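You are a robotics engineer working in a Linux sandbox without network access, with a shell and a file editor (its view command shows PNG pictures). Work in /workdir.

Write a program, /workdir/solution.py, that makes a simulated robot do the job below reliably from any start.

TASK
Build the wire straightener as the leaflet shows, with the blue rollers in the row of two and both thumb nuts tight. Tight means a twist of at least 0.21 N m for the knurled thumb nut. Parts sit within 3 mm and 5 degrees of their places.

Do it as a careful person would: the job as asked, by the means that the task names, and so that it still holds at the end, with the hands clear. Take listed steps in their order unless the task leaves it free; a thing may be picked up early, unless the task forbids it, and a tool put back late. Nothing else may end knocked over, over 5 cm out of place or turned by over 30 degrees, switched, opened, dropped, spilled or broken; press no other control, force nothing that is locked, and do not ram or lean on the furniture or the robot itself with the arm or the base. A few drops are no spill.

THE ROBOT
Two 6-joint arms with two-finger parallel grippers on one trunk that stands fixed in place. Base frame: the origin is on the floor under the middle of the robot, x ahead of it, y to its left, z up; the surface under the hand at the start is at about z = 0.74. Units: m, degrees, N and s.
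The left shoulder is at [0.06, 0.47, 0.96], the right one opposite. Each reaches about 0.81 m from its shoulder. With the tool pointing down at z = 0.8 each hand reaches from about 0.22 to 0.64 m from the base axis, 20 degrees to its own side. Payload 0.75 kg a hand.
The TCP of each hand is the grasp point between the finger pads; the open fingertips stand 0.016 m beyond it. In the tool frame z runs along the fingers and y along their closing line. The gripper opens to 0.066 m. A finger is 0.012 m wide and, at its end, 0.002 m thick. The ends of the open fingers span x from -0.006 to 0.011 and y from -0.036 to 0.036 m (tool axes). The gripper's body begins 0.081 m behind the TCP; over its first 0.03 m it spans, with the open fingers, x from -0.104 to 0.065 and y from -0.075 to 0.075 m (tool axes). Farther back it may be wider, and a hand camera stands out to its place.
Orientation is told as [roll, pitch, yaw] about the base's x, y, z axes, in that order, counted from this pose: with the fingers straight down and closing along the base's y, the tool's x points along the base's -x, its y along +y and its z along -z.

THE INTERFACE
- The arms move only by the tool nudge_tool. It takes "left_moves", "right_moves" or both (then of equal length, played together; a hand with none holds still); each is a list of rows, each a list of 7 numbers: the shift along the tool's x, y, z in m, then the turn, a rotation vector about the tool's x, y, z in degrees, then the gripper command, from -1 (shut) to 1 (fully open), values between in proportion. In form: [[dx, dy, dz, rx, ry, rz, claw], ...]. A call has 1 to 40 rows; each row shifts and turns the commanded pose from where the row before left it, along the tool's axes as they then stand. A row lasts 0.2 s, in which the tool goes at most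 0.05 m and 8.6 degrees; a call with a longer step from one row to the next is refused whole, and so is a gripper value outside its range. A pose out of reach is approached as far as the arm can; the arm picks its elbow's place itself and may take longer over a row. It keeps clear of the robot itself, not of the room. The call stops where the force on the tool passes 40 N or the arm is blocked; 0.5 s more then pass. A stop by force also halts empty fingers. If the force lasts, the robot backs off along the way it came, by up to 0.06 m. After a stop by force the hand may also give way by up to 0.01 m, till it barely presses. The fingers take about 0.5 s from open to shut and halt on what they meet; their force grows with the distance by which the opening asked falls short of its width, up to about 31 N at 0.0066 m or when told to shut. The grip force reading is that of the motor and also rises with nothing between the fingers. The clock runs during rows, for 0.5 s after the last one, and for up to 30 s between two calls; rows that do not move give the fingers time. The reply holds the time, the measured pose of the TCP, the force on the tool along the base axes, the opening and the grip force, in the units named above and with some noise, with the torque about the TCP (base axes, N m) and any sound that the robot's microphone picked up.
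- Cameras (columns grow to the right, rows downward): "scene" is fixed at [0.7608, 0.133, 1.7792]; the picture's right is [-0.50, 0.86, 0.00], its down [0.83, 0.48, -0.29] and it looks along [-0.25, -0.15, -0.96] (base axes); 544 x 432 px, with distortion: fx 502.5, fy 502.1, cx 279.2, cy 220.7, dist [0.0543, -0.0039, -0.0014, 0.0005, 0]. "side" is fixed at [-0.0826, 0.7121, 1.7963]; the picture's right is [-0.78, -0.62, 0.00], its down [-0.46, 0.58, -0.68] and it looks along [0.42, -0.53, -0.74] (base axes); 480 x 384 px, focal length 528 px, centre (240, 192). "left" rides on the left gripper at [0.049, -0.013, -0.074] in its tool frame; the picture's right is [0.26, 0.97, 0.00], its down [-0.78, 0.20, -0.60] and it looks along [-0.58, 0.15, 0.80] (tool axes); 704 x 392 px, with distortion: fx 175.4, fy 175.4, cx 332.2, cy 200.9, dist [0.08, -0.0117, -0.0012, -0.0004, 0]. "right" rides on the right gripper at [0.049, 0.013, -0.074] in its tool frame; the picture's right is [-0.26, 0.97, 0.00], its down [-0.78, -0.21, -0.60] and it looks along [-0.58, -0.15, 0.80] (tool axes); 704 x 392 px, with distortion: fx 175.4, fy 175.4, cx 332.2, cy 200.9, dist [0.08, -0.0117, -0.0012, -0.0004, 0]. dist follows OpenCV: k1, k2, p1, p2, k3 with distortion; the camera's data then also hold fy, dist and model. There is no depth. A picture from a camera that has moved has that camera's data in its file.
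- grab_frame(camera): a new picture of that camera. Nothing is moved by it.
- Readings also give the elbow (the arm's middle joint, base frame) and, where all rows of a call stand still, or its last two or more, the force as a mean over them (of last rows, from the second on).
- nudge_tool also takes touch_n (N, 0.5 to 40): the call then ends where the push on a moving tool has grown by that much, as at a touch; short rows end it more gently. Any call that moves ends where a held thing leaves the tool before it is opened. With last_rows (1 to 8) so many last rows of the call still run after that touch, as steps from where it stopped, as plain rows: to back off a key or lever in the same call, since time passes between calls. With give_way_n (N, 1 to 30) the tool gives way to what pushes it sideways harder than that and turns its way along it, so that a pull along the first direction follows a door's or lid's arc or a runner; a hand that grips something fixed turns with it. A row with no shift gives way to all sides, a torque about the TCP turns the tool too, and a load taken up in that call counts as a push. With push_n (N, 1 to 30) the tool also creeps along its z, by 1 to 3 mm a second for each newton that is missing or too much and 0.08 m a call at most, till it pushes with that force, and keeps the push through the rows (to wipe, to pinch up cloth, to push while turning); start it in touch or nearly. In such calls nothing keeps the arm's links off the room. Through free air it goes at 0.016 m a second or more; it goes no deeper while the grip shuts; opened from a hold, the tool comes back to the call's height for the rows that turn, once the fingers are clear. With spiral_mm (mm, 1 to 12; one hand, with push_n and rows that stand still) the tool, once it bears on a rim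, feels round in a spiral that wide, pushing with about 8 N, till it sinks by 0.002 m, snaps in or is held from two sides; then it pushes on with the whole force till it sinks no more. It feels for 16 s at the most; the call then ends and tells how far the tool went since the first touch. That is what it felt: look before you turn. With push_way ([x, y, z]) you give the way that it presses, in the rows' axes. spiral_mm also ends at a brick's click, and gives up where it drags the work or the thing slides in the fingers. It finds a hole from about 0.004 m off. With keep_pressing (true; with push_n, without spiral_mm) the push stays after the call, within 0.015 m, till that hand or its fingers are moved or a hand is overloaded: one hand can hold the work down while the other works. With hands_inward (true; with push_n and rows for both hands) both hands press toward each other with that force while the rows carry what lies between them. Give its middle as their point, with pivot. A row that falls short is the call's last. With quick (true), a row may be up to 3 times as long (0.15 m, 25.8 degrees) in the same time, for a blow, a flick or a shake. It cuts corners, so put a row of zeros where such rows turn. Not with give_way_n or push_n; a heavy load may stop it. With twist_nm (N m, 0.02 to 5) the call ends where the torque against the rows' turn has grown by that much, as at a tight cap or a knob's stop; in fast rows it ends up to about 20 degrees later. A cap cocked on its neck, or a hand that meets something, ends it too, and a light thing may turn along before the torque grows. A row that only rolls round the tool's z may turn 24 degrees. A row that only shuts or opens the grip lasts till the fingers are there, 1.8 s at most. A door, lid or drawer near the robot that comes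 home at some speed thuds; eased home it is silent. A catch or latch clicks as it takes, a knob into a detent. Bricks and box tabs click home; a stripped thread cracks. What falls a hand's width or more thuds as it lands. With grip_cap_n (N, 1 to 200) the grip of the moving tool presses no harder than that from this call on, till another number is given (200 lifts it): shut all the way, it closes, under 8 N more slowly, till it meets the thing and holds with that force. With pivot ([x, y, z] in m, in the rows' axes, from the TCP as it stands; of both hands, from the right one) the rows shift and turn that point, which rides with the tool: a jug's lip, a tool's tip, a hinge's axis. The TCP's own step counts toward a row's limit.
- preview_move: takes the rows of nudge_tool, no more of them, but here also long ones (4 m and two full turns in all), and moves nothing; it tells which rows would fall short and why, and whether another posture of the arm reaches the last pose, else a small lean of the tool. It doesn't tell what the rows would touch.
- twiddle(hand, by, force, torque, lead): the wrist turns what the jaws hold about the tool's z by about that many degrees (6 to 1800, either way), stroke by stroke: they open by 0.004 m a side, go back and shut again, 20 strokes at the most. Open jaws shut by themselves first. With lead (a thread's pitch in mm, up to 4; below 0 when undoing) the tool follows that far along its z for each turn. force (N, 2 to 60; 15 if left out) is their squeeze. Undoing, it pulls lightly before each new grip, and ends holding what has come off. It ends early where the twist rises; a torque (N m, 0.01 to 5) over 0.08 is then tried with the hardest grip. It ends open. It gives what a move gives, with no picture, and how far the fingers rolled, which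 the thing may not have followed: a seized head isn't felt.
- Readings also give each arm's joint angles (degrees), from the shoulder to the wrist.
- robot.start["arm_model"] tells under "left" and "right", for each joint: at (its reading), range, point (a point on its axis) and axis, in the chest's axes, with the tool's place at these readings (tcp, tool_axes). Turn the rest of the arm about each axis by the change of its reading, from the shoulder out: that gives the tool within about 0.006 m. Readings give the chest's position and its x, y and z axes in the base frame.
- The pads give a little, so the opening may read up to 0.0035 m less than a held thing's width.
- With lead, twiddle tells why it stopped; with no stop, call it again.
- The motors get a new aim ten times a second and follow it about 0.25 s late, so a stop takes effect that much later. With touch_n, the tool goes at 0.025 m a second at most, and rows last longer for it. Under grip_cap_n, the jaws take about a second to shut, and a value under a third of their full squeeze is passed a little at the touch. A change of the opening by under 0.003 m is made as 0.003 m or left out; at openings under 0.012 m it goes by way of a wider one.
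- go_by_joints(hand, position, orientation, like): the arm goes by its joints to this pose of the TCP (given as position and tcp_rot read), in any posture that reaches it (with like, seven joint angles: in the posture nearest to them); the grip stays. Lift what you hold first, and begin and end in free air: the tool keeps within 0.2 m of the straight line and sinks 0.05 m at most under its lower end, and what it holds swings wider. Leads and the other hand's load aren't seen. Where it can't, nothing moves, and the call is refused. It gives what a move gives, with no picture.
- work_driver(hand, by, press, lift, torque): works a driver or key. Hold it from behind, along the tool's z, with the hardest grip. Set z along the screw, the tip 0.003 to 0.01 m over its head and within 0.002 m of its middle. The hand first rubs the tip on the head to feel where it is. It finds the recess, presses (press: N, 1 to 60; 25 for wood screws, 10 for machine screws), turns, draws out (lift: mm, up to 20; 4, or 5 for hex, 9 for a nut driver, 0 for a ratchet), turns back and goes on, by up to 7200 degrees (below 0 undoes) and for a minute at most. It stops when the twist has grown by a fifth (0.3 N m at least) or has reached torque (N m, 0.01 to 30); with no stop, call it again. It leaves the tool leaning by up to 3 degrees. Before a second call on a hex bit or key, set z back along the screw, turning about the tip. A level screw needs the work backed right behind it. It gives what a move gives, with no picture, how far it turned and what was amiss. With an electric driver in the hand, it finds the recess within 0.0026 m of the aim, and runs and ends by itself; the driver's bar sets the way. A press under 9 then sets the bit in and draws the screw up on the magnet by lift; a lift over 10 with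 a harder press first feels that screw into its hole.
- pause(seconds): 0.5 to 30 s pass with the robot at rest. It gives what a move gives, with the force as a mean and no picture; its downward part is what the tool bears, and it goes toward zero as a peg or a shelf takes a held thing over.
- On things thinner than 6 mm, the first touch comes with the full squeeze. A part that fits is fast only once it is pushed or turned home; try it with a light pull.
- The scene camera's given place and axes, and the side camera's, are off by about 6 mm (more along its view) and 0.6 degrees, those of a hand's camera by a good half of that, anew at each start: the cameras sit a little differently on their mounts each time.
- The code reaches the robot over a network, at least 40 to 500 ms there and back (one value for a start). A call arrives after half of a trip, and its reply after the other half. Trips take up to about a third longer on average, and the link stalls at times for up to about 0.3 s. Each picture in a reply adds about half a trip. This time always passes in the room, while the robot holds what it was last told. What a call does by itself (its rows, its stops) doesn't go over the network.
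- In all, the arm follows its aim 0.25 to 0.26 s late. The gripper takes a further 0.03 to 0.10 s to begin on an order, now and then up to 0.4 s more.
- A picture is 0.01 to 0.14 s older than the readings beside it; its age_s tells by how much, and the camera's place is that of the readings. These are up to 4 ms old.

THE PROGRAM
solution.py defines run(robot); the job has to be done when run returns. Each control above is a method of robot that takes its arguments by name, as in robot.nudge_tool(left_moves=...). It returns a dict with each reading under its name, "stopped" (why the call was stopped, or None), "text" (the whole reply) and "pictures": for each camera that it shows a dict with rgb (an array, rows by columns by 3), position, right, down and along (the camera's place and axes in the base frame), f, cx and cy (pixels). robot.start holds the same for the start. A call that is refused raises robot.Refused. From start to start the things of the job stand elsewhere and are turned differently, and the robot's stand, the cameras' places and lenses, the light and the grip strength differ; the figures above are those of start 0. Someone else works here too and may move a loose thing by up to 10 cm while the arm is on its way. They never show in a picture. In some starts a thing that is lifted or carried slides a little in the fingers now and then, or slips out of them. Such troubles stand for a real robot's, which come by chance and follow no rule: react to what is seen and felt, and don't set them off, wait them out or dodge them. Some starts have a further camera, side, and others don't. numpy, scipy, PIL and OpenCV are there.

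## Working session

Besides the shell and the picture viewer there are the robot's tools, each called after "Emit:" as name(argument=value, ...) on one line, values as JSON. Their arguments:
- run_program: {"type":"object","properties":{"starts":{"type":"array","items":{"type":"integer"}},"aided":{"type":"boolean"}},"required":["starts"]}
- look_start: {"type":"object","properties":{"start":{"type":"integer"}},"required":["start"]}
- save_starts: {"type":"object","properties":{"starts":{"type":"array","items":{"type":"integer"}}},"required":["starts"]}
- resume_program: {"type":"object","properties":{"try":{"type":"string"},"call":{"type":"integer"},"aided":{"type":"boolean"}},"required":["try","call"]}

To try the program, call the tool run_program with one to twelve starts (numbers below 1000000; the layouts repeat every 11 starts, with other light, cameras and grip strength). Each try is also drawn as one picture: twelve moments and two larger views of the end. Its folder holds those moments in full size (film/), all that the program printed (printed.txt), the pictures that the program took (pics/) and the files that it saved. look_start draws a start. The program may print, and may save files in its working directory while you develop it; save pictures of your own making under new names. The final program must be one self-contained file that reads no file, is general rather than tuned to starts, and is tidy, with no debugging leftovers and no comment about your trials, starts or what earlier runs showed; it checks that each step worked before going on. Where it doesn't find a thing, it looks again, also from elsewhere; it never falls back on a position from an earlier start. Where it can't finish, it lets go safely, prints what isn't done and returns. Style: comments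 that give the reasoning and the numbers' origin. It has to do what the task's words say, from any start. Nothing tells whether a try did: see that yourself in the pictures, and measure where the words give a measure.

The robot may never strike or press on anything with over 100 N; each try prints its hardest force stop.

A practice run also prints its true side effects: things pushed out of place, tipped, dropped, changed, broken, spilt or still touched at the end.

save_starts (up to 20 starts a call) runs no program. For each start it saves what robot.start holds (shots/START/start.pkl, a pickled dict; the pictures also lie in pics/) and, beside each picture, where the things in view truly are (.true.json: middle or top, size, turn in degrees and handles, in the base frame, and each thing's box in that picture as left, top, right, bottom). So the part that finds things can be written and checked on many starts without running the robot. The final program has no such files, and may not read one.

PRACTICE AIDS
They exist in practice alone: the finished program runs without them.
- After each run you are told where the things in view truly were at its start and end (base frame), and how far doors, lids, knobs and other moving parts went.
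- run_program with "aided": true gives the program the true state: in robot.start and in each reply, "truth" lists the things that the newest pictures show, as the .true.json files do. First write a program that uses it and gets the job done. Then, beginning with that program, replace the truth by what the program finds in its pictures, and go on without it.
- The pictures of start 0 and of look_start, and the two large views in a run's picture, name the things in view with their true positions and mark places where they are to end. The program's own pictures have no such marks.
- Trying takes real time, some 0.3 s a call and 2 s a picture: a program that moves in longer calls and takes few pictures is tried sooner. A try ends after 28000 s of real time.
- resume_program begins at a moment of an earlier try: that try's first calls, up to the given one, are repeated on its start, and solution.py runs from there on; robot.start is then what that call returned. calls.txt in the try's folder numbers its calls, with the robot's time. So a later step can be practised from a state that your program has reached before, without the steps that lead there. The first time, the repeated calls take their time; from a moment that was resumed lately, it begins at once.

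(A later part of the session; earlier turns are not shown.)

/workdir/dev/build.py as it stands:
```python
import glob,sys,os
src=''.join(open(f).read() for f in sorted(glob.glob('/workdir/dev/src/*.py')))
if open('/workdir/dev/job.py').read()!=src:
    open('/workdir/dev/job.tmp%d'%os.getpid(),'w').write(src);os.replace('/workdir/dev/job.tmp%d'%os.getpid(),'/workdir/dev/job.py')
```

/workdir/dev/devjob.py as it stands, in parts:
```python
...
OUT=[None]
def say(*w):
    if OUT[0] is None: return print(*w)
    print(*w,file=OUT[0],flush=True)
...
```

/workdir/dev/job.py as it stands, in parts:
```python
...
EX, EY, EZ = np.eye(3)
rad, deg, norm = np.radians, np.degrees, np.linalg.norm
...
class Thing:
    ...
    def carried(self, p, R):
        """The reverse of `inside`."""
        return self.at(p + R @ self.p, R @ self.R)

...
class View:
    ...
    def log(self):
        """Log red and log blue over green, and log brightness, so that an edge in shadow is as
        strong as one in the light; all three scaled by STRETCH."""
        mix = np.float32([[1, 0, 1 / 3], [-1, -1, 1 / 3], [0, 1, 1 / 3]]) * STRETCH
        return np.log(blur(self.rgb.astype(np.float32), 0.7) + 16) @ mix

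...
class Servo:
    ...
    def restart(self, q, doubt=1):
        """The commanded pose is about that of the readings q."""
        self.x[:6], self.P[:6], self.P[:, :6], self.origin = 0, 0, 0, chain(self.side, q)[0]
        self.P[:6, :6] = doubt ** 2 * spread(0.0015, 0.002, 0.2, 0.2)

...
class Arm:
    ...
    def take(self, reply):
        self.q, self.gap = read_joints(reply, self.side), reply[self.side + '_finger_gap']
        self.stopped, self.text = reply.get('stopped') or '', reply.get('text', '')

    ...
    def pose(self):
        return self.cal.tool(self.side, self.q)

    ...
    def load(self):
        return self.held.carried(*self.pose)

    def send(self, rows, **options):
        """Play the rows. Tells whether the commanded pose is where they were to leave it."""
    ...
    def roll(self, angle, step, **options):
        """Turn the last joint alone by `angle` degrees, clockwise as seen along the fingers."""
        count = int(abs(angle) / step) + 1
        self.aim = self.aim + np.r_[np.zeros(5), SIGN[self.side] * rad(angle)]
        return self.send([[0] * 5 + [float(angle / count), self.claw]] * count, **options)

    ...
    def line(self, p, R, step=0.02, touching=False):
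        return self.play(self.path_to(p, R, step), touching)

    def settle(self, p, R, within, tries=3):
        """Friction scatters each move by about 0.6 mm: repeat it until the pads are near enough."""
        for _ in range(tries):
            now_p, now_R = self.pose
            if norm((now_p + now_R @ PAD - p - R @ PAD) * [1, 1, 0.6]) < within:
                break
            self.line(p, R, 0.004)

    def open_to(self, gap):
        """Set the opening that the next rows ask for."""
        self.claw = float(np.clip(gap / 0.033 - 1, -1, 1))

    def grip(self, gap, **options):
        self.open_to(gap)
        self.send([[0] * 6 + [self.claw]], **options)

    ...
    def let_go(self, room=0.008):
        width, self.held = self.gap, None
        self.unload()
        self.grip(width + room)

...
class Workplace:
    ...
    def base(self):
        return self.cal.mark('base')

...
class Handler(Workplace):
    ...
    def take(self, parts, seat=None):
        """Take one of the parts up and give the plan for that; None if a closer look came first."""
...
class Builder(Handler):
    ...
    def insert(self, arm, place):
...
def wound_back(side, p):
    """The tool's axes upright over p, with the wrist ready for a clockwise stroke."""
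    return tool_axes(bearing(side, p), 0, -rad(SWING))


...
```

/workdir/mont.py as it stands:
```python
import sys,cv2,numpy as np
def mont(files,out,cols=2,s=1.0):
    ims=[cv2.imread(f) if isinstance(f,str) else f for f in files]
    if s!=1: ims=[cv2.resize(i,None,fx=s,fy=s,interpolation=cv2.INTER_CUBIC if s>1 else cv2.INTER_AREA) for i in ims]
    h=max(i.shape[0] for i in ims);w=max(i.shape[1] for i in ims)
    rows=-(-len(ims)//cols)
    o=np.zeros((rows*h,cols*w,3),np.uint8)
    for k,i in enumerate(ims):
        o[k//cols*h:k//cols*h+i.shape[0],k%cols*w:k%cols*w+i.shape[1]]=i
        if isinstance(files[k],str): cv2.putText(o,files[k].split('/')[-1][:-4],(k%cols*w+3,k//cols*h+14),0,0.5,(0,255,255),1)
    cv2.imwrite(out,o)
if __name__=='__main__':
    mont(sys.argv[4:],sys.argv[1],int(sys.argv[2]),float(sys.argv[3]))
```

```bash
cd /workdir; sed -n 218,240p runs/017_start8/calls.txt | cut -c1-200; cat runs/017_start8/printed.txt | tail -5 | cut -c1-600; cat dev/src/b_shapes.py | sed -n 1,204p
```

```text
218 407.6 s nudge_tool
219 408.8 s nudge_tool
220 409.8 s nudge_tool
221 413.2 s nudge_tool
222 414.4 s nudge_tool
223 415.8 s nudge_tool
224 417.0 s nudge_tool
225 418.4 s nudge_tool
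226 424.1 s nudge_tool
227 425.4 s nudge_tool
228 426.4 s nudge_tool
229 429.6 s nudge_tool
230 430.8 s nudge_tool
231 432.0 s nudge_tool
232 433.3 s nudge_tool
233 434.5 s nudge_tool
234 436.1 s nudge_tool
235 438.0 s nudge_tool
236 439.2 s nudge_tool
237 440.3 s nudge_tool
238 441.7 s nudge_tool
239 442.9 s nudge_tool
240 444.4 s nudge_tool
Stopped: the base cannot be brought within reach
Not done: fitting 2 x thumb nut.
# ============================================================================ the things

class Shape:
    """A solid of upright cylinders (x, y, foot, top, radius) and boxes (half x, half y, foot, top).

    `holes` (x, y, foot, top, radius) only add their rims to the edges that a camera may see.
    """

    def __init__(self, rounds=(), boxes=(), holes=(), step=0.002, top_only=False):
        self.rounds, self.boxes, self.holes, self.step = rounds, boxes, holes, step
        rows = []                   # point, tangent, and the side from which it shows (0: any)
        for x, y, foot, top, r in rounds:
            rows += self.rim(x, y, foot, r, 0) + self.rim(x, y, top, r, 0)
        for a, b, foot, top in boxes:
            for z in (top,) if top_only else (foot, top):
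                for s in (-1, 1):
                    rows += self.stroke([-a, s * b, z], [a, s * b, z]) + self.stroke([s * a, -b, z], [s * a, b, z])
        self.skin = np.array([row[:3] for row in rows])
        for x, y, foot, top, r in holes:
            rows += self.rim(x, y, foot, r, -1) + self.rim(x, y, top, r, 1)
        self.fixed = np.array(rows)
        self.radius = norm(self.skin, axis=1).max()

    def rim(self, x, y, z, r, side):
        count = max(12, int(2 * np.pi * r / self.step))
        return [np.r_[e * r + [x, y, z], -e[1], e[0], 0, side] for e in heading(np.arange(count) * 2 * np.pi / count)]

    def stroke(self, a, b):
        way = np.subtract(b, a)
        count = max(1, round(norm(way) / self.step))
        return [np.r_[a + way * (k + 0.5) / count, unit(way), 0] for k in range(count)]

    def edges(self, eye):
        """Points and tangents of the edges and outlines that show from `eye` (own frame)."""
        rows = [self.fixed[self.fixed[:, 6] * (eye[2] - self.fixed[:, 2]) >= 0, :6]]
        for x, y, foot, top, r in self.rounds:
            away = np.hypot(eye[0] - x, eye[1] - y)
            if away > 1.2 * r:
                count = max(1, round((top - foot) / self.step))
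                limbs = np.zeros((2, count, 6))
                sides = np.arctan2(eye[1] - y, eye[0] - x) + np.arccos(r / away) * np.array([[-1], [1]])
                limbs[..., :3] = heading(sides) * r + [x, y, 0]
                limbs[..., 2], limbs[..., 5] = foot + (top - foot) * (np.arange(count) + 0.5) / count, 1
                rows.append(limbs.reshape(-1, 6))
        rows = np.concatenate(rows)
        rows = rows[self.depth(eye, rows[:, :3] - eye, shrink=0.0002) > 1]
        return rows[:, :3], rows[:, 3:]

    def depth(self, eye, rays, shrink=0.0):
        """How many ray lengths from `eye` each ray enters the solid; inf for a miss."""
        depths = np.full(rays.shape[:-1], np.inf)
        # Only rays through the ball around the shape can hit it.
        aimed = (rays @ eye) ** 2 >= (eye @ eye - (self.radius + 0.004) ** 2) * np.einsum('...i,...i', rays, rays)
        if not aimed.any():
            return depths
        dx, dy, dz = rays[aimed].T + 1e-12

        def slab(start, way, low, high):
            a, b = (low + shrink - start) / way, (high - shrink - start) / way
            return np.minimum(a, b), np.maximum(a, b)

        def both(a, b):
            return np.maximum(a[0], b[0]), np.minimum(a[1], b[1])

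        spans = []
        if self.boxes:
            a, b, foot, top = np.transpose(self.boxes)[..., None]
            spans.append(both(both(slab(eye[0], dx, -a, a), slab(eye[1], dy, -b, b)), slab(eye[2], dz, foot, top)))
        if self.rounds:
            x, y, foot, top, r = np.transpose(self.rounds)[..., None]
            x, y, flat = x - eye[0], y - eye[1], dx * dx + dy * dy
            middle = (x * dx + y * dy) / flat
            half = np.sqrt(np.maximum(middle ** 2 - (x * x + y * y - (r - shrink) ** 2) / flat, 0))
            spans.append(both((middle - half, middle + half), slab(eye[2], dz, foot, top)))
        enter, leave = np.concatenate(spans, 1)
        depths[aimed] = np.where((enter < leave) & (enter > 0), enter, np.inf).min(0)
        return depths

    def distance(self, X):
        """Distance of the points X (own frame) from the solid, below 0 inside."""
        nearest, (x, y, z) = np.inf, np.moveaxis(X, -1, 0)
        rounds = ((np.hypot(x - x0, y - y0) - r, np.maximum(foot - z, z - top)) for x0, y0, foot, top, r in self.rounds)
        boxes = ((abs(x) - a, abs(y) - b, np.maximum(foot - z, z - top)) for a, b, foot, top in self.boxes)
        for beyond in map(np.array, itertools.chain(rounds, boxes)):
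            nearest = np.minimum(nearest, np.sqrt((np.maximum(beyond, 0) ** 2).sum(0)) + np.minimum(beyond.max(0), 0))
        return nearest


def turned(steps, bore=None):
    """A lathe part about its middle, from (length, diameter) steps in mm, foot first."""
    heights = np.cumsum([0] + [length for length, _ in steps]) / 1000
    heights -= heights[-1] / 2
    rounds = [(0, 0, heights[k], heights[k + 1], d / 2000) for k, (_, d) in enumerate(steps)]
    return Shape(rounds, holes=[(0, 0, heights[0], heights[-1], bore / 2000)] if bore else [])


# All sizes were measured in the hand cameras' pictures and between the fingers. The turned parts'
# edges are chamfered, so they look about 0.3 mm smaller all round than they are.
TABLE = 0.740
DECK = 0.758                        # the top of the two trays, and of the base
HOLES = np.array([(-.056, .015, 0), (0, .015, 0), (.056, .015, 0), (-.028, -.015, 0), (.028, -.015, 0)])
POSTS = np.array([(-.094, 0, 0), (.094, 0, 0)])
PLATE_ON_BATTENS = 0.7703
SHOULDER_OF_POST, TOP_OF_POST = 0.0245, 0.0415
ROLLER = turned([(5.3, 35.6), (5, 28), (5.3, 35.6)], bore=16)
SHAPES = {
    'axle': turned([(11.8, 10), (3.8, 17.7), (19.8, 12), (8.6, 6.6)]),
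    'bush': turned([(2.6, 21.3), (16.6, 15.7)], bore=12.4),
    'white': ROLLER,
    'blue': ROLLER,
    'nut': turned([(5.9, 15.8), (8.7, 27.6)], bore=8.5),
    'plate': Shape(boxes=[(.108, .026, -.003, .003)], step=0.003,
                   holes=[(x, y, -.003, .003, .005) for x, y, _ in np.r_[HOLES, POSTS]]),
    'base': Shape([(x, y, *size) for x, y, _ in POSTS
                   for size in ((0, SHOULDER_OF_POST, .0075), (SHOULDER_OF_POST, TOP_OF_POST, .004))],
                  [(.108, .038, TABLE - DECK, 0)], [(x, y, TABLE - DECK, 0, .006) for x, y, _ in HOLES],
                  step=0.003, top_only=True),
    'post': Shape([(0, 0, 0, SHOULDER_OF_POST, .0075), (0, 0, SHOULDER_OF_POST, TOP_OF_POST, .004)]),
    'tray': Shape(boxes=[(.1, .13, TABLE - DECK, 0)], step=0.006),
    'platform': Shape(boxes=[(.2, .7, -.2, 0)], step=0.1),
    'leaflet': Shape(boxes=[(.002, .21, 0, .3)], step=0.02),
}
NAME = {'axle': 'axle', 'bush': 'bush', 'white': 'white roller', 'blue': 'blue roller', 'plate': 'top plate', 'nut': 'thumb nut'}


class Thing:
    """A shape at a place."""

    def __init__(self, kind, p, R=np.eye(3), shape=None):
        self.kind, self.p, self.R, self.shape = kind, np.array(p, float), R, shape or SHAPES[kind]
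        self.score = 1.0                # how well pictures have borne it out
        self.sure = False               # needs no closer look

    def at(self, p, R):
        return Thing(self.kind, p, R, self.shape)

    def nudged(self, x):
        """Shifted by x[:3] and turned about its origin by x[3:], both along the base axes."""
        return self.at(self.p + x[:3], turn(x[3:]) @ self.R)

    def scored(self, score):
        self.score = score
        return self

    def flipped(self):
        return self.at(self.p, self.R @ rx(np.pi))

    def own(self, X):
        return (X - self.p) @ self.R

    def world(self, X):
        return X @ self.R.T + self.p

    def distance(self, X):
        return self.shape.distance(self.own(X))

    def near(self, X, margin):
        """Which of the points X lie within `margin` of the thing."""
        low, high = self.bounds
        near = ((X > low - margin) & (X < high + margin)).all(-1)
        near[near] = self.distance(X[near]) < margin
        return near

    def depth(self, eye, rays):
        return self.shape.depth(self.own(eye), rays @ self.R)

    def inside(self, p, R):
        """The same thing, told in the frame p, R."""
        return self.at((self.p - p) @ R, R.T @ self.R)

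    def carried(self, p, R):
        """The reverse of `inside`."""
        return self.at(p + R @ self.p, R @ self.R)

    @cached_property
    def bounds(self):
        skin = self.world(self.shape.skin)
        return skin.min(0), skin.max(0)

    @property
    def foot(self):
        return self.bounds[0][2]

    def raised(self, height):
        return self.at(self.p + height * EZ, self.R)

    def resting_on(self, level):
        return self.raised(level - self.foot)

    @property
    def upright(self):
        """Standing on one of its ends."""
        return abs(self.R[2, 2]) > 0.997

    @property
    def tilt(self):
        return angle_between(self.R[:, 2], EZ)


def overlap(a, b):
    """How deep the one thing reaches into the other; below 0, the gap between them."""
    return -b.distance(np.r_[a.world(a.shape.skin), [a.p]]).min()
```

```bash
cd /workdir; cat dev/util.py; python3 - <<'E'
import pickle,sys
sys.path.insert(0,'dev')
L=pickle.load(open('runs/017_start8/log.pkl','rb'))
for l in L[-40:]:
    if l['truth'] and l['n'] in (167,308,310):
        for t in l['truth']:
            if any(k in str(t.get('name')) for k in ('nut','base','plate')): print(l['n'],t)
E
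```

```text
import os,sys,json,glob,pickle,time
sys.path.insert(0,'/workdir');sys.path.insert(0,'/workdir/dev')
import build
from job import *
from mont import mont
np.set_printoptions(suppress=True,linewidth=200,precision=2)
def picture(png):
    d=json.load(open(png[:-4]+'.json'));d['rgb']=cv2.imread(png)[...,::-1].copy();return d
def draw(view,things,box=None,s=3,size=50,others=(),gamma=.75):
    if box is None:
        u=view.pixel(things[0].p).astype(int);box=(u[0]-size,u[1]-size,u[0]+size,u[1]+size)
    M=np.array([[s,0,-box[0]*s],[0,s,-box[1]*s]],float)
    im=cv2.warpAffine(np.ascontiguousarray(view.rgb[...,::-1]),M,(int((box[2]-box[0])*s),int((box[3]-box[1])*s)),flags=cv2.INTER_CUBIC)
    im=(255*(im/255.)**gamma).astype(np.uint8)
    for t in things:
        X,T=visible_edges(t,view,others)
        for u in (view.pixel(X)-box[:2])*s:
            if 0<=u[0]<im.shape[1]-1 and 0<=u[1]<im.shape[0]-1: im[int(u[1]):int(u[1])+2,int(u[0]):int(u[0])+2]=(255,0,255)
    return im
def label(im,t,y=12): cv2.putText(im,str(t),(2,y),0,.42,(0,255,255),1);return im
def old_views(run,pkl):
    import core
    old=pickle.load(open(pkl,'rb'))[0];cal=Calibration();cal.x,cal.P=old.x.copy(),old.P.copy();cal.x[[12,40]]+=.001
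    L=[l for l in pickle.load(open(f'/workdir/runs/{run}/log.pkl','rb')) if l['kind']=='pic']
    F=sorted(f for f in glob.glob(f'/workdir/runs/{run}/pics/*.png') if not os.path.basename(f).startswith('000'))[-len(L):]
    V=[]
    for l,f in zip(L,F):
        v=View(picture(f),l['side'],l['gap']).place(cal);v.tag,v.name,v.truth=l['tag'],os.path.basename(f)[:3],l['truth'];V.append(v)
    return cal,V
import devjob
from devjob import load
np.set_printoptions(suppress=True,linewidth=200,precision=1)
class Off:
    n=0;t=0
def views_of(run,cal=None,keep=lambda l:True):
    L=pickle.load(open(f'/workdir/runs/{run}/log.pkl','rb'));F=sorted(f for f in glob.glob(f'/workdir/runs/{run}/pics/*.png') if not os.path.basename(f).startswith('000') and f.endswith(('left.png','right.png')));F.sort(key=lambda f:int(os.path.basename(f).split('_')[0]))
    V=[]
    for l,f in zip(L,F[-len(L):]):
        if not keep(l): continue
        c=cal
        if c is None: c=Calibration();c.x=l['x']
        v=View(picture(f),l['side'],l['gap']).place(c);v.n,v.truth,v.file,v.logged=l['n'],l['truth'],f,l;V.append(v)
    return V
KIND={'steel axle':'axle','flanged bronze bush':'bush','white guide roller':'white','blue guide roller':'blue','straightener base':'base'}
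STARTS=[11,1,13,3,26,27,6,29,8,9,10]
```

```bash
cd /workdir; cat > solution.py <<'E'
import sys
sys.path.insert(0,'/workdir/dev')
from devjob import *
def run(robot):
    import devjob
    devjob.OUT[0]=open('notes.txt','w')
    w=load('/workdir/runs/017_start8/cp164.pkl',robot)
    arm=w.arms['right'];arm.take(robot.start);arm.aim=arm.q.copy();arm.servo.restart(arm.q,4);arm.open_to(.042)
    place=w.to_tighten[0];seat=place.carried(w.base.p,w.base.R)
    def truth():
        r=w.robot.grab_frame(camera='scene');T=r.get('truth') or []
        r=w.robot.grab_frame(camera='right');T=T+(r.get('truth') or [])
        seen=set()
        for t in T:
            if t['name'] not in seen and any(k in t['name'] for k in ('nut','base')): say('    ',{k:v for k,v in t.items() if k not in('box','size','pictures')});seen.add(t['name'])
    def log(tag):
        r=w.robot.last
        say(tag,'q6 %.1f aim %.1f'%(deg(arm.q[5]),deg(arm.aim[5])),'tq',r['right_torque'],'F',r['right_wrist_force'],(arm.pose[0]-p)*1e3,'gap %.1f'%(arm.gap*1e3),r['right_grip_force'])
    R=wound_back('right',seat.p);p=seat.p-R@[0.0012,0,0.0135]
    for phase in (0,1):
        arm.line(p,R,.008);arm.settle(p,R,.0008);arm.grip(0,grip_cap_n=200);log('grip');truth()
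        if phase==0: arm.roll(36,6)
        else: arm.line(p-.012*EZ,R,.004,touching=True);log('pushed')
        for k in range(16):
            arm.aim[5]-=rad(3)
            arm.send([[0]*5+[3.,-1]]+[[0]*6+[-1]]*3);log(k)
            if k%5==0: truth()
        arm.let_go(.014);log('open');truth()
E
sed -n 1,200p dev/src/c_kinematics.py
```

```text
# ============================================================================ the arms' geometry

# From robot.start["arm_model"]: waist, shoulder, elbow, forearm roll, wrist pitch, wrist roll.
SIGN = {'left': -1, 'right': 1}
SHOULDER = {side: np.array([0.06, -0.47 * s, 0.96]) for side, s in SIGN.items()}
UPPER_ARM, FOREARM, HAND = np.array([0.05955, 0, 0.3]), 0.3, 0.1998
TOOL_DOWN = np.diag([-1.0, 1.0, -1.0])
# The hand cameras' given places and axes in the tool frame.
MOUNT = {'left': (np.array([.04859, -.01267, -.07382]), turn(rad([-31.18, -23.91, 72.37]))),
         'right': (np.array([.04839, .01263, -.07328]), turn(rad([-25.72, -33.26, 100.74])))}


def chain(side, q):
    """The tool's place and axes at the joint angles q, and each joint's point and axis."""
    s, shoulder = SIGN[side], SHOULDER[side]
    R1 = rz(s * q[0])
    R2 = R1 @ ry(q[1])
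    R3 = R2 @ ry(q[2])
    R4 = R3 @ rz(s * q[3])
    R5 = R4 @ ry(q[4])
    R6 = R5 @ rz(s * q[5])
    elbow = shoulder + R2 @ UPPER_ARM
    wrist = elbow + R3[:, 2] * FOREARM
    points = np.array([shoulder, shoulder, elbow, elbow, wrist, wrist])
    axes = np.array([EZ * s, R1[:, 1], R2[:, 1], R3[:, 2] * s, R4[:, 1], R5[:, 2] * s])
    return wrist + R6[:, 2] * HAND, R6, points, axes


def joints_for(side, p, R):
    """Joint angles for a tool pose, with the elbow up and the wrist bent down."""
    s, w = SIGN[side], p - R[:, 2] * HAND - SHOULDER[side]
    upper, crook = norm(UPPER_ARM), np.arctan2(UPPER_ARM[0], UPPER_ARM[2])
    bend = np.arccos(np.clip((w @ w - upper ** 2 - FOREARM ** 2) / (2 * upper * FOREARM), -1, 1))
    lift = np.arctan2(norm(w[:2]), w[2]) - np.arctan2(FOREARM * np.sin(bend), upper + FOREARM * np.cos(bend))
    M = (rz(azimuth(w)) @ ry(lift + bend)).T @ R
    return np.array([s * azimuth(w), lift - crook, bend + crook, s * azimuth(M[:, 2]),
                     np.arccos(np.clip(M[2, 2], -1, 1)), s * np.arctan2(M[2, 1], -M[2, 0])])


def read_joints(reply, side):
    """Joint angles from the pose readings, which are finer than the joint readings."""
    R = Rotation.from_euler('xyz', reply[side + '_tcp_rot'], degrees=True).as_matrix() @ TOOL_DOWN
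    return joints_for(side, np.array(reply[side + '_position'], float), R)


def leeway(q):
    """By how many degrees q keeps off a stretched elbow, a straight wrist and the joints' ends."""
    q = deg(q)
    return min(q[2] - 30, 150 - q[2], q[4] - 14, 118 - q[4], 150 - abs(q[3]), 165 - abs(q[5]), 68 - q[1])


def tool_axes(way, lean, roll=0.0):
    """Fingers down, leaning by `lean` toward the azimuth `way`; unrolled, the camera trails."""
    return rz(way) @ ry(-lean) @ TOOL_DOWN @ rz(roll)


def bearing(side, p):
    return azimuth(p - SHOULDER[side])


def finger(gap, side):
    """Corners of a finger's cross sections in the tool frame, from the tip back to its carriage."""
    sections = [(.017, -.002, .008, 0, .002), (-.004, -.006, .0135, .001, .008), (-.03, -.011, .021, .003, .016),
                (-.055, -.015, .031, .005, .03), (-.078, -.015, .026, .007, .035)]
    return np.array([[(x, side * (gap / 2 + y), z) for x in (low, high) for y in (inner, outer)]
                     for z, low, high, inner, outer in sections])


def gravity_torques(side, q):
    """Rough torques of the links' weight about the joints (N m), to scale their sag."""
    _, R, points, axes = chain(side, q)
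    masses = [(1, points[1:3].mean(0), .8), (2, points[3:5].mean(0), .7), (5, points[4] + R @ [-.01, 0, .09], .8)]
    torques = np.zeros(6)
    for last, centre, mass in masses:
        lever = centre - points[:last + 1]
        torques[:last + 1] += 9.8 * mass * (lever[:, 0] * axes[:last + 1, 1] - lever[:, 1] * axes[:last + 1, 0])
    return torques


class Calibration:
    """A Kalman filter for where the hands truly are, with the base and the two trays as landmarks.

    Per arm: 6 joint zeros, 4 sags, the root's pose, the camera's pose on the hand, 6 joint gains.
    Per landmark: x, y and yaw.
    """
    MARKS = {'base': slice(56, 59), 'left': slice(59, 62), 'right': slice(62, 65)}
    ARM = np.r_[.01, .012, .012, .04, .04, .04, .0015, .003, .01, .01, [.005] * 3, .008, .008, .002,
                [.003] * 3, [.005] * 3, [.004] * 6]

    def __init__(self):
        self.P = np.diag(np.r_[self.ARM, self.ARM, np.ones(9)] ** 2)
        self.x = np.zeros(len(self.P))

    def part(self, side):
        first = len(self.ARM) * (side == 'right')
        return slice(first, first + len(self.ARM))

    def tool(self, side, q, about=None):
        """The true tool pose at the readings q; with `about`, also how the state moves the camera,
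        as a shift of that point and a turn."""
        y = self.x[self.part(side)]
        load, swing = gravity_torques(side, q), q - [.7, .7, 1.2, 0, 1, 0]
        true = q + y[:6] + y[22:] * swing
        true[1:5] += y[6:10] * load[1:5]
        p, R, points, axes = chain(side, true)
        root = turn(y[13:16])
        p, R = root @ (p - SHOULDER[side]) + SHOULDER[side] + y[10:13], root @ R
        if about is None:
            return p, R

        def turns(points, axes):
            return np.c_[np.cross(axes, about - points), axes].T

        joints, J = turns(points, axes), np.zeros((6, len(self.x)))
        J[:, self.part(side)] = np.c_[joints, (joints * load)[:, 1:5], np.eye(6)[:, :3], turns(SHOULDER[side], np.eye(3)),
                                      np.r_[R, np.zeros((3, 3))], turns(p + R @ MOUNT[side][0], R.T), joints * swing]
        return J

    def camera(self, side, q):
        y, (p, R) = self.x[self.part(side)], self.tool(side, q)
        return p + R @ (MOUNT[side][0] + y[16:19]), R @ turn(y[19:22]) @ MOUNT[side][1]

    def joints(self, side, p, R):
        """The readings at which the tool truly stands at p, R."""
        q = joints_for(side, p, R)
        for _ in range(3):
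            (true_p, true_R), (read_p, read_R) = self.tool(side, q), chain(side, q)[:2]
            q = joints_for(side, read_p + p - true_p, R @ true_R.T @ read_R)
        return q

    def update(self, J, prior, x, posterior):
        """Take in a fit x of J @ state that began with the covariance `prior`."""
        K = self.P @ J.T @ np.linalg.inv(prior)
        self.x += K @ x
        self.P -= K @ (prior - posterior) @ K.T
        self.P = (self.P + self.P.T) / 2

    def mark(self, name):
        x, y, yaw = self.x[self.MARKS[name]]
        return Thing('base' if name == 'base' else 'tray', [x, y, DECK], rz(yaw))

    def set_mark(self, name, thing, shift, twist):
        k = self.MARKS[name]
        self.x[k] = *thing.p[:2], azimuth(thing.R[:, 0])
        self.P[k], self.P[:, k] = 0, 0
        self.P[k, k] = np.diag([shift, shift, rad(twist)]) ** 2

    def half_turn(self, name, really):
        self.x[self.MARKS[name].stop - 1] += np.pi * really

    def sighting(self, view, name):
        """How the state moves a landmark against the camera, and the covariance of that."""
        J = -self.tool(view.side, view.q, about=self.mark(name).p)
        J[[0, 1, 5], self.MARKS[name]] = np.eye(3)
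        # Play in the gears leaves about 0.5 mm and 0.12 degrees in each picture that no state explains.
        return J, J @ self.P @ J.T + spread(0.0005, 0.0005, 0.12, 0.12)
```

Emit:
resume_program(try="017_start8", call=228, aided=true)

```text
start 8: the program ran to its end; ended at 491 s after 72 calls; force stops 0; side effects: none; picture: runs/018_start8/film.png
truly, at the start (base frame, m): straightener base middle [0.572, -0.053, 0.77], turned 130.0 degrees; steel axle middle [0.644, 0.285, 0.762], turned -46.0 degrees; flanged bronze bush middle [0.404, 0.292, 0.749], turned -89.0 degrees; white guide roller middle [0.534, -0.235, 0.766], turned 157.0 degrees; steel axle middle [0.509, 0.111, 0.762], turned 144.0 degrees; flanged bronze bush middle [0.594, 0.136, 0.768], turned 12.0 degrees; white guide roller middle [0.47, -0.304, 0.766], turned 172.0 degrees; steel axle middle [0.552, 0.425, 0.748], turned 144.0 degrees; flanged bronze bush middle [0.59, 0.336, 0.768], turned 7.0 degrees; white guide roller middle [0.533, -0.375, 0.766], turned 52.0 degrees; steel axle middle [0.595, 0.393, 0.762], turned 174.0 degrees; flanged bronze bush middle [0.549, 0.196, 0.768], turned -14.0 degrees; blue guide roller middle [0.532, -0.484, 0.758], turned 0.0 degrees; steel axle middle [0.644, 0.138, 0.762], turned -86.0 degrees; flanged bronze bush middle [0.462, 0.092, 0.75], turned -5.0 degrees; blue guide roller middle [0.421, -0.237, 0.758], turned 116.0 degrees
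truly, at the end (base frame, m): straightener base middle [0.351, -0.054, 0.77], turned 166.0 degrees; steel axle middle [0.644, 0.285, 0.762], turned -46.0 degrees; flanged bronze bush middle [0.404, 0.292, 0.749], turned -89.0 degrees; white guide roller middle [0.534, -0.235, 0.766], turned 157.0 degrees; steel axle middle [0.509, 0.111, 0.762], turned 144.0 degrees; flanged bronze bush middle [0.594, 0.136, 0.768], turned 12.0 degrees; white guide roller middle [0.47, -0.304, 0.766], turned 172.0 degrees; steel axle middle [0.552, 0.425, 0.748], turned 144.0 degrees; flanged bronze bush middle [0.59, 0.336, 0.768], turned 7.0 degrees; white guide roller middle [0.533, -0.375, 0.766], turned 52.0 degrees; steel axle middle [0.595, 0.393, 0.762], turned 174.0 degrees; flanged bronze bush middle [0.549, 0.196, 0.768], turned -14.0 degrees; blue guide roller middle [0.532, -0.484, 0.758], turned 0.0 degrees; steel axle middle [0.644, 0.138, 0.762], turned -86.0 degrees; flanged bronze bush middle [0.462, 0.092, 0.75], turned -5.0 degrees; blue guide roller middle [0.421, -0.237, 0.758], turned 116.0 degrees
```

```bash
cd /workdir; cut -c1-230 runs/018_start8/notes.txt
```

```text
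   !! 165 None right hand out of reach, approached as far as the arm can: row 7 (row 7: joint 6 at its end (1 is at the shoulder); short by 0.001 m and 6.0 degrees)
   !! 166 None right hand out of reach, approached as far as the arm can: row 1 (row 1: joint 6 at its end (1 is at the shoulder); short by 0.007 m and 5.0 degrees)
   !! 167 None right hand out of reach, approached as far as the arm can: row 1 (row 1: joint 6 at its end (1 is at the shoulder); short by 0.006 m and 5.0 degrees)
   !! 168 None right hand out of reach, approached as far as the arm can: row 1 (row 1: joint 6 at its end (1 is at the shoulder); short by 0.006 m and 5.0 degrees)
grip q6 175.3 aim 175.3 tq [0.03, -0.09, 0.01] F [1.5, 2.8, -0.3] [3.5 3.2 9.7] gap 26.2 27.1
     {'name': 'straightener base', 'centre': [0.351, -0.052, 0.77], 'yaw': 167.0, 'tilt': 0, 'foot_top_z': [0.74, 0.8]}
   !! 172 None right hand out of reach, approached as far as the arm can: row 1 (row 1: joint 6 at its end (1 is at the shoulder); short by 0.001 m and 5.0 degrees)
0 q6 175.3 aim 172.3 tq [0.0, -0.1, 0.02] F [1.8, 2.5, -0.7] [3.5 3.2 9.8] gap 26.0 26.8
     {'name': 'straightener base', 'centre': [0.351, -0.052, 0.77], 'yaw': 167.0, 'tilt': 0, 'foot_top_z': [0.74, 0.8]}
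1 q6 175.4 aim 169.3 tq [-0.09, -0.09, 0.01] F [2.2, 3.8, 0.5] [3.8 3.1 9.8] gap 26.0 27.4
2 q6 175.3 aim 166.3 tq [-0.11, -0.11, -0.01] F [2.2, 4.3, 0.3] [ 4.2  3.  10. ] gap 26.0 27.3
3 q6 175.3 aim 163.3 tq [-0.1, -0.06, 0.0] F [1.5, 3.7, -0.3] [ 4.2  3.  10. ] gap 26.0 26.9
4 q6 175.3 aim 160.3 tq [-0.16, -0.15, 0.1] F [2.5, 4.9, 0.4] [ 4.3  2.9 10.1] gap 26.0 26.9
5 q6 175.4 aim 157.3 tq [-0.09, -0.11, 0.04] F [2.9, 4.7, 0.8] [ 4.4  2.9 10.1] gap 26.0 26.7
     {'name': 'straightener base', 'centre': [0.351, -0.052, 0.77], 'yaw': 167.0, 'tilt': 0, 'foot_top_z': [0.74, 0.799]}
6 q6 175.3 aim 154.3 tq [-0.13, -0.15, 0.03] F [3.3, 6.2, 0.0] [ 4.5  2.7 10.2] gap 26.0 27.3
7 q6 175.3 aim 151.3 tq [-0.12, -0.16, 0.08] F [2.6, 5.3, 0.2] [ 4.5  2.7 10.2] gap 26.0 27.0
8 q6 175.3 aim 148.3 tq [-0.1, -0.17, 0.02] F [3.8, 6.9, -0.1] [ 4.5  2.8 10.7] gap 26.0 27.0
9 q6 175.4 aim 145.3 tq [-0.16, -0.17, 0.04] F [3.5, 7.1, 0.7] [ 4.6  2.3 10.7] gap 25.7 26.9
10 q6 175.3 aim 142.3 tq [-0.05, -0.24, 0.0] F [1.3, 6.0, 0.7] [ 4.5  1.3 10.6] gap 25.7 27.0
     {'name': 'straightener base', 'centre': [0.351, -0.053, 0.77], 'yaw': 166.0, 'tilt': 0, 'foot_top_z': [0.74, 0.8]}
11 q6 175.4 aim 139.3 tq [-0.03, -0.22, 0.0] F [1.9, 5.3, 0.4] [ 4.6  0.9 10.8] gap 25.7 27.0
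12 q6 175.4 aim 136.3 tq [-0.02, -0.2, 0.0] F [1.4, 4.9, -0.4] [ 4.7  0.6 10.9] gap 25.7 27.0
13 q6 175.3 aim 133.3 tq [-0.02, -0.21, -0.02] F [1.1, 5.3, -0.7] [ 4.8  0.2 11.2] gap 25.5 26.9
14 q6 175.3 aim 130.3 tq [-0.08, -0.12, 0.04] F [2.9, 8.1, 0.3] [ 5.2 -0.  11.2] gap 25.5 27.1
15 q6 175.3 aim 127.3 tq [-0.03, -0.13, 0.0] F [3.3, 7.8, 0.2] [ 5.3 -0.  11.3] gap 25.5 27.3
     {'name': 'straightener base', 'centre': [0.351, -0.054, 0.77], 'yaw': 166.0, 'tilt': 0, 'foot_top_z': [0.74, 0.8]}
   !! 197 None right hand out of reach, approached as far as the arm can: row 1 (row 1: joint 6 at its end (1 is at the shoulder); short by 0.003 m and 7.0 degrees)
open q6 175.3 aim 175.3 tq [0.0, 0.01, -0.07] F [1.8, 6.2, 0.0] [ 8.1 -6.3  9.9] gap 40.0 0.8
     {'name': 'straightener base', 'centre': [0.351, -0.054, 0.77], 'yaw': 166.0, 'tilt': 0, 'foot_top_z': [0.74, 0.799]}
   !! 201 None right hand out of reach, approached as far as the arm can: row 1 (row 1: joint 6 at its end (1 is at the shoulder); short by 0.008 m and 5.0 degrees)
   !! 202 None right hand out of reach, approached as far as the arm can: row 1 (row 1: joint 6 at its end (1 is at the shoulder); short by 0.011 m and 5.0 degrees)
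   !! 203 None right hand out of reach, approached as far as the arm can: row 1 (row 1: joint 6 at its end (1 is at the shoulder); short by 0.011 m and 5.0 degrees)
   !! 204 None right hand out of reach, approached as far as the arm can: row 1 (row 1: joint 6 at its end (1 is at the shoulder); short by 0.01 m and 5.0 degrees)
grip q6 175.3 aim 175.3 tq [0.02, 0.03, 0.01] F [1.5, 0.8, -0.8] [ 17.1 -16.6  14.6] gap 0.0 21.2
     {'name': 'straightener base', 'centre': [0.351, -0.054, 0.77], 'yaw': 166.0, 'tilt': 0, 'foot_top_z': [0.74, 0.799]}
   !! 208 None right hand out of reach, approached as far as the arm can: row 1 (row 1: joint 6 at its end (1 is at the shoulder); short by 0.012 m and 4.0 degrees)
pushed q6 175.4 aim 175.4 tq [-0.03, 0.0, 0.0] F [2.3, 2.6, -0.5] [ 17.9 -15.5  14.6] gap 0.0 21.2
0 q6 175.4 aim 172.4 tq [-0.02, -0.03, -0.02] F [1.5, 2.0, -1.1] [ 17.4 -15.8  14.2] gap 0.0 21.0
     {'name': 'straightener base', 'centre': [0.351, -0.054, 0.77], 'yaw': 166.0, 'tilt': 0, 'foot_top_z': [0.74, 0.799]}
1 q6 175.3 aim 169.4 tq [0.03, -0.02, 0.01] F [3.1, 1.8, -0.6] [ 18.2 -17.   14. ] gap 0.0 21.0
2 q6 175.4 aim 166.4 tq [-0.05, -0.03, 0.02] F [2.6, 2.5, -0.4] [ 18.6 -18.1  14.1] gap 0.0 21.1
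3 q6 175.3 aim 163.4 tq [0.02, 0.01, 0.02] F [2.2, 2.6, -1.7] [ 18.9 -18.7  13.9] gap 0.0 21.1
4 q6 175.3 aim 160.4 tq [-0.04, -0.02, 0.0] F [2.9, 2.5, -0.8] [ 18.1 -20.8  11.5] gap 0.0 21.2
5 q6 175.4 aim 157.4 tq [-0.01, 0.01, 0.0] F [3.1, 2.0, -0.4] [ 18.3 -22.2  11.8] gap 0.0 21.1
     {'name': 'straightener base', 'centre': [0.351, -0.054, 0.77], 'yaw': 166.0, 'tilt': 0, 'foot_top_z': [0.74, 0.799]}
6 q6 175.3 aim 154.4 tq [-0.04, 0.01, 0.03] F [2.0, 2.3, -1.1] [ 18.7 -22.5  10.5] gap 0.0 21.6
7 q6 175.4 aim 151.4 tq [0.01, -0.01, -0.01] F [2.1, 2.4, -1.1] [ 19.9 -24.6  11.1] gap 0.0 21.1
8 q6 175.3 aim 148.4 tq [-0.07, -0.03, 0.04] F [1.5, 1.8, -0.1] [ 19.7 -24.8  11. ] gap 0.0 21.6
9 q6 175.3 aim 145.4 tq [0.03, 0.01, 0.02] F [3.3, 1.9, -1.9] [ 19.7 -25.6  10.8] gap 0.0 21.8
10 q6 175.3 aim 142.4 tq [-0.03, 0.01, -0.01] F [2.8, 3.3, 0.2] [ 18.9 -27.6   9.2] gap 0.0 21.3
     {'name': 'straightener base', 'centre': [0.351, -0.054, 0.77], 'yaw': 166.0, 'tilt': 0, 'foot_top_z': [0.74, 0.799]}
11 q6 175.3 aim 139.4 tq [-0.02, 0.03, -0.03] F [2.4, 1.7, -1.0] [ 19.1 -28.2   8.2] gap 0.0 21.2
12 q6 175.3 aim 136.4 tq [-0.08, -0.01, 0.04] F [2.5, 1.2, -0.1] [ 19.8 -29.4   8.1] gap 0.0 21.2
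13 q6 175.3 aim 133.4 tq [-0.03, 0.02, 0.05] F [3.5, 1.8, -0.5] [ 19.8 -29.5   8.3] gap 0.0 21.6
14 q6 175.3 aim 130.4 tq [-0.04, -0.05, -0.03] F [2.4, 2.0, -1.5] [ 20.8 -30.9   8.8] gap 0.0 20.9
15 q6 175.3 aim 127.4 tq [-0.04, 0.03, 0.01] F [2.7, 2.4, -0.8] [ 19.9 -32.2   7.8] gap 0.0 21.2
     {'name': 'straightener base', 'centre': [0.351, -0.054, 0.77], 'yaw': 166.0, 'tilt': 0, 'foot_top_z': [0.74, 0.799]}
   !! 233 None right hand out of reach, approached as far as the arm can: row 1 (row 1: joint 6 at its end (1 is at the shoulder); short by 0.002 m and 7.0 degrees)
open q6 175.3 aim 175.3 tq [-0.04, 0.0, 0.01] F [3.6, 3.6, -0.8] [ 20.3 -34.    7.3] gap 14.1 0.1
     {'name': 'straightener base', 'centre': [0.351, -0.054, 0.77], 'yaw': 166.0, 'tilt': 0, 'foot_top_z': [0.74, 0.799]}
```

```bash
cd /workdir; sed -i 's/arm.aim\[5\]-=rad(3)/arm.aim[5]+=rad(3)/' solution.py; echo ok
```

```text
ok
```

Emit:
resume_program(try="017_start8", call=229, aided=true)

```text
start 8: the program ran to its end; ended at 504 s after 72 calls; force stops 0; side effects: none; picture: runs/019_start8/film.png
truly, at the start (base frame, m): straightener base middle [0.572, -0.053, 0.77], turned 130.0 degrees; steel axle middle [0.644, 0.285, 0.762], turned -46.0 degrees; flanged bronze bush middle [0.404, 0.292, 0.749], turned -89.0 degrees; white guide roller middle [0.534, -0.235, 0.766], turned 157.0 degrees; steel axle middle [0.509, 0.111, 0.762], turned 144.0 degrees; flanged bronze bush middle [0.594, 0.136, 0.768], turned 12.0 degrees; white guide roller middle [0.47, -0.304, 0.766], turned 172.0 degrees; steel axle middle [0.552, 0.425, 0.748], turned 144.0 degrees; flanged bronze bush middle [0.59, 0.336, 0.768], turned 7.0 degrees; white guide roller middle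 [0.533, -0.375, 0.766], turned 52.0 degrees; steel axle middle [0.595, 0.393, 0.762], turned 174.0 degrees; flanged bronze bush middle [0.549, 0.196, 0.768], turned -14.0 degrees; blue guide roller middle [0.532, -0.484, 0.758], turned 0.0 degrees; steel axle middle [0.644, 0.138, 0.762], turned -86.0 degrees; flanged bronze bush middle [0.462, 0.092, 0.75], turned -5.0 degrees; blue guide roller middle [0.421, -0.237, 0.758], turned 116.0 degrees
truly, at the end (base frame, m): straightener base middle [0.352, -0.052, 0.77], turned 167.0 degrees; steel axle middle [0.644, 0.285, 0.762], turned -46.0 degrees; flanged bronze bush middle [0.404, 0.292, 0.749], turned -89.0 degrees; white guide roller middle [0.534, -0.235, 0.766], turned 157.0 degrees; steel axle middle [0.509, 0.111, 0.762], turned 144.0 degrees; flanged bronze bush middle [0.594, 0.136, 0.768], turned 12.0 degrees; white guide roller middle [0.47, -0.304, 0.766], turned 172.0 degrees; steel axle middle [0.552, 0.425, 0.748], turned 144.0 degrees; flanged bronze bush middle [0.59, 0.336, 0.768], turned 7.0 degrees; white guide roller middle [0.533, -0.375, 0.766], turned 52.0 degrees; steel axle middle [0.595, 0.393, 0.762], turned 174.0 degrees; flanged bronze bush middle [0.549, 0.196, 0.768], turned -14.0 degrees; blue guide roller middle [0.532, -0.484, 0.758], turned 0.0 degrees; steel axle middle [0.644, 0.138, 0.762], turned -86.0 degrees; flanged bronze bush middle [0.462, 0.092, 0.75], turned -5.0 degrees; blue guide roller middle [0.421, -0.237, 0.758], turned 116.0 degrees
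```

```bash
cd /workdir; cut -c1-150 runs/019_start8/notes.txt | sed "s/'name': 'straightener //"
```

```text
grip q6 -137.8 aim -137.3 tq [-0.19, 0.04, 0.0] F [-0.5, 0.0, -0.4] [1.5 0.7 7. ] gap 27.1 26.6
     {base', 'centre': [0.352, -0.052, 0.77], 'yaw': 167.0, 'tilt': 0, 'foot_top_z': [0.74, 0.799]}
0 q6 -99.1 aim -98.3 tq [-0.2, 0.13, 0.06] F [0.2, -0.1, 2.3] [1.4 0.5 6.8] gap 27.1 26.9
     {base', 'centre': [0.352, -0.052, 0.77], 'yaw': 167.0, 'tilt': 0, 'foot_top_z': [0.74, 0.799]}
1 q6 -96.8 aim -95.3 tq [-0.21, 0.11, 0.07] F [-1.1, -3.2, -0.3] [1.4 0.5 6.8] gap 27.1 27.0
2 q6 -93.3 aim -92.3 tq [-0.18, 0.05, 0.06] F [-1.6, -2.0, -0.2] [1.4 0.5 6.8] gap 27.1 26.9
3 q6 -90.4 aim -89.3 tq [-0.13, 0.16, 0.09] F [0.6, -0.1, 2.1] [1.4 0.4 6.8] gap 27.1 26.8
4 q6 -87.8 aim -86.3 tq [-0.16, 0.06, 0.09] F [-1.8, -1.9, 1.2] [1.3 0.4 6.8] gap 27.1 26.7
5 q6 -84.7 aim -83.3 tq [-0.14, 0.03, 0.16] F [-2.0, -2.9, -0.5] [1.3 0.4 6.8] gap 27.1 27.3
     {base', 'centre': [0.352, -0.052, 0.77], 'yaw': 167.0, 'tilt': 0, 'foot_top_z': [0.74, 0.799]}
6 q6 -81.4 aim -80.3 tq [-0.11, 0.12, 0.14] F [-0.3, -0.3, 0.8] [1.4 0.3 6.8] gap 26.8 27.3
7 q6 -78.4 aim -77.3 tq [0.07, -0.01, 0.15] F [-1.9, -2.7, 0.7] [1.1 0.6 6.8] gap 26.8 27.3
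8 q6 -75.6 aim -74.3 tq [0.0, -0.09, 0.18] F [-1.5, -2.7, 0.2] [1.3 0.2 6.8] gap 26.6 26.8
9 q6 -72.3 aim -71.3 tq [-0.02, 0.07, 0.15] F [-1.9, -2.4, 0.2] [1.2 0.4 6.8] gap 26.6 27.0
10 q6 -69.4 aim -68.3 tq [-0.04, 0.04, 0.19] F [-2.0, -3.0, -0.1] [1.1 0.5 6.8] gap 26.6 26.8
     {base', 'centre': [0.352, -0.052, 0.77], 'yaw': 167.0, 'tilt': 0, 'foot_top_z': [0.74, 0.799]}
11 q6 -66.4 aim -65.3 tq [0.03, 0.06, 0.21] F [-1.5, -2.6, 0.0] [1.  0.7 6.8] gap 26.6 27.1
12 q6 -63.7 aim -62.3 tq [-0.07, -0.04, 0.22] F [-1.5, -2.0, -0.5] [0.8 0.7 6.7] gap 26.6 27.1
13 q6 -61.0 aim -59.3 tq [-0.14, 0.01, 0.2] F [-0.5, -1.4, 1.7] [0.9 0.9 6.7] gap 26.6 26.8
14 q6 -57.5 aim -56.3 tq [-0.07, 0.26, 0.19] F [1.2, -0.2, 1.4] [0.8 1.3 6.8] gap 26.4 26.6
15 q6 -54.7 aim -53.3 tq [-0.1, 0.13, 0.22] F [0.0, 0.5, 1.9] [0.8 2.  6.7] gap 26.6 27.2
     {base', 'centre': [0.352, -0.052, 0.77], 'yaw': 167.0, 'tilt': 0, 'foot_top_z': [0.74, 0.799]}
open q6 -54.7 aim -54.1 tq [0.04, 0.0, -0.02] F [-1.3, -0.7, -1.3] [0.8 2.1 6.9] gap 40.7 0.0
     {base', 'centre': [0.352, -0.052, 0.77], 'yaw': 167.0, 'tilt': 0, 'foot_top_z': [0.74, 0.799]}
grip q6 -137.6 aim -137.3 tq [0.07, -0.02, -0.01] F [-1.0, -1.7, -0.1] [0.7 0.  1.8] gap 26.4 27.3
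     {base', 'centre': [0.352, -0.052, 0.77], 'yaw': 167.0, 'tilt': 0, 'foot_top_z': [0.74, 0.799]}
pushed q6 -137.8 aim -137.4 tq [-0.27, 0.03, -0.03] F [-4.3, -5.3, 10.8] [1.4 0.4 0.4] gap 26.4 26.7
0 q6 -135.2 aim -134.4 tq [-0.04, 0.03, 0.1] F [-4.8, -6.1, 6.1] [2.  0.6 0. ] gap 26.6 27.4
     {base', 'centre': [0.352, -0.052, 0.77], 'yaw': 167.0, 'tilt': 0, 'foot_top_z': [0.74, 0.799]}
1 q6 -132.7 aim -131.4 tq [-0.18, -0.01, 0.17] F [-4.5, -5.4, 6.1] [ 2.5  0.6 -0.1] gap 26.4 26.7
2 q6 -129.8 aim -128.4 tq [-0.2, 0.09, 0.21] F [-2.2, -3.3, 7.1] [ 3.   0.2 -0.1] gap 26.6 27.2
3 q6 -127.0 aim -125.4 tq [-0.1, 0.05, 0.21] F [-2.2, -3.8, 6.8] [3.7 0.3 0. ] gap 26.6 27.1
4 q6 -124.1 aim -122.4 tq [-0.08, 0.02, 0.2] F [-1.4, -4.0, 4.6] [ 4.2 -0.   0. ] gap 26.6 26.6
5 q6 -120.7 aim -119.4 tq [-0.12, 0.05, 0.1] F [-2.0, -3.6, 5.1] [ 5.  -0.4 -0.1] gap 26.4 27.0
     {base', 'centre': [0.352, -0.052, 0.77], 'yaw': 167.0, 'tilt': 0, 'foot_top_z': [0.74, 0.799]}
6 q6 -117.9 aim -116.4 tq [-0.06, 0.04, 0.11] F [-2.3, -4.0, 4.5] [ 5.5 -0.9 -0.1] gap 26.2 27.2
7 q6 -115.0 aim -113.4 tq [-0.02, 0.01, 0.17] F [-1.8, -4.1, 5.0] [ 6.3 -1.7 -0.1] gap 26.0 26.7
8 q6 -111.8 aim -110.4 tq [-0.05, 0.05, 0.2] F [-1.3, -4.2, 4.6] [ 6.8 -1.9  0. ] gap 26.0 27.5
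9 q6 -109.0 aim -107.4 tq [0.04, 0.12, 0.13] F [-0.5, -3.7, 4.3] [ 7.4 -2.6 -0. ] gap 25.5 27.2
10 q6 -105.7 aim -104.4 tq [0.0, 0.04, 0.1] F [-2.2, -4.4, 5.0] [ 8. -3. -0.] gap 25.3 27.0
     {base', 'centre': [0.352, -0.052, 0.77], 'yaw': 167.0, 'tilt': 0, 'foot_top_z': [0.74, 0.799]}
11 q6 -102.5 aim -101.4 tq [0.01, 0.02, 0.03] F [-1.3, -4.9, 5.1] [ 8.1 -3.8 -0.2] gap 24.6 26.7
12 q6 -99.6 aim -98.4 tq [-0.16, 0.17, 0.02] F [-1.1, -4.5, 9.5] [ 8.7 -4.5 -0.5] gap 24.2 26.4
13 q6 -96.6 aim -95.4 tq [-0.12, 0.18, 0.15] F [-0.7, -4.0, 7.0] [ 8.9 -5.3 -0.6] gap 24.0 27.1
14 q6 -93.4 aim -92.4 tq [-0.12, 0.09, 0.12] F [-2.0, -5.4, 8.3] [ 9.1 -6.  -0.5] gap 23.3 26.9
15 q6 -90.3 aim -89.4 tq [-0.13, 0.18, -0.03] F [-1.5, -5.2, 8.2] [ 9.4 -7.1 -0.6] gap 22.4 26.6
     {base', 'centre': [0.352, -0.052, 0.77], 'yaw': 167.0, 'tilt': 0, 'foot_top_z': [0.74, 0.799]}
   !! 233 stopped in row 3 (right hand): the held thing left the tool; the commanded pose is now the measured one stopped in row 3 (right hand): the h
open q6 -90.4 aim -90.4 tq [-0.01, -0.03, 0.03] F [-1.1, -0.2, 0.4] [ 16.2 -13.7   0. ] gap 36.1 0.1
     {base', 'centre': [0.352, -0.052, 0.77], 'yaw': 167.0, 'tilt': 0, 'foot_top_z': [0.74, 0.799]}
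```

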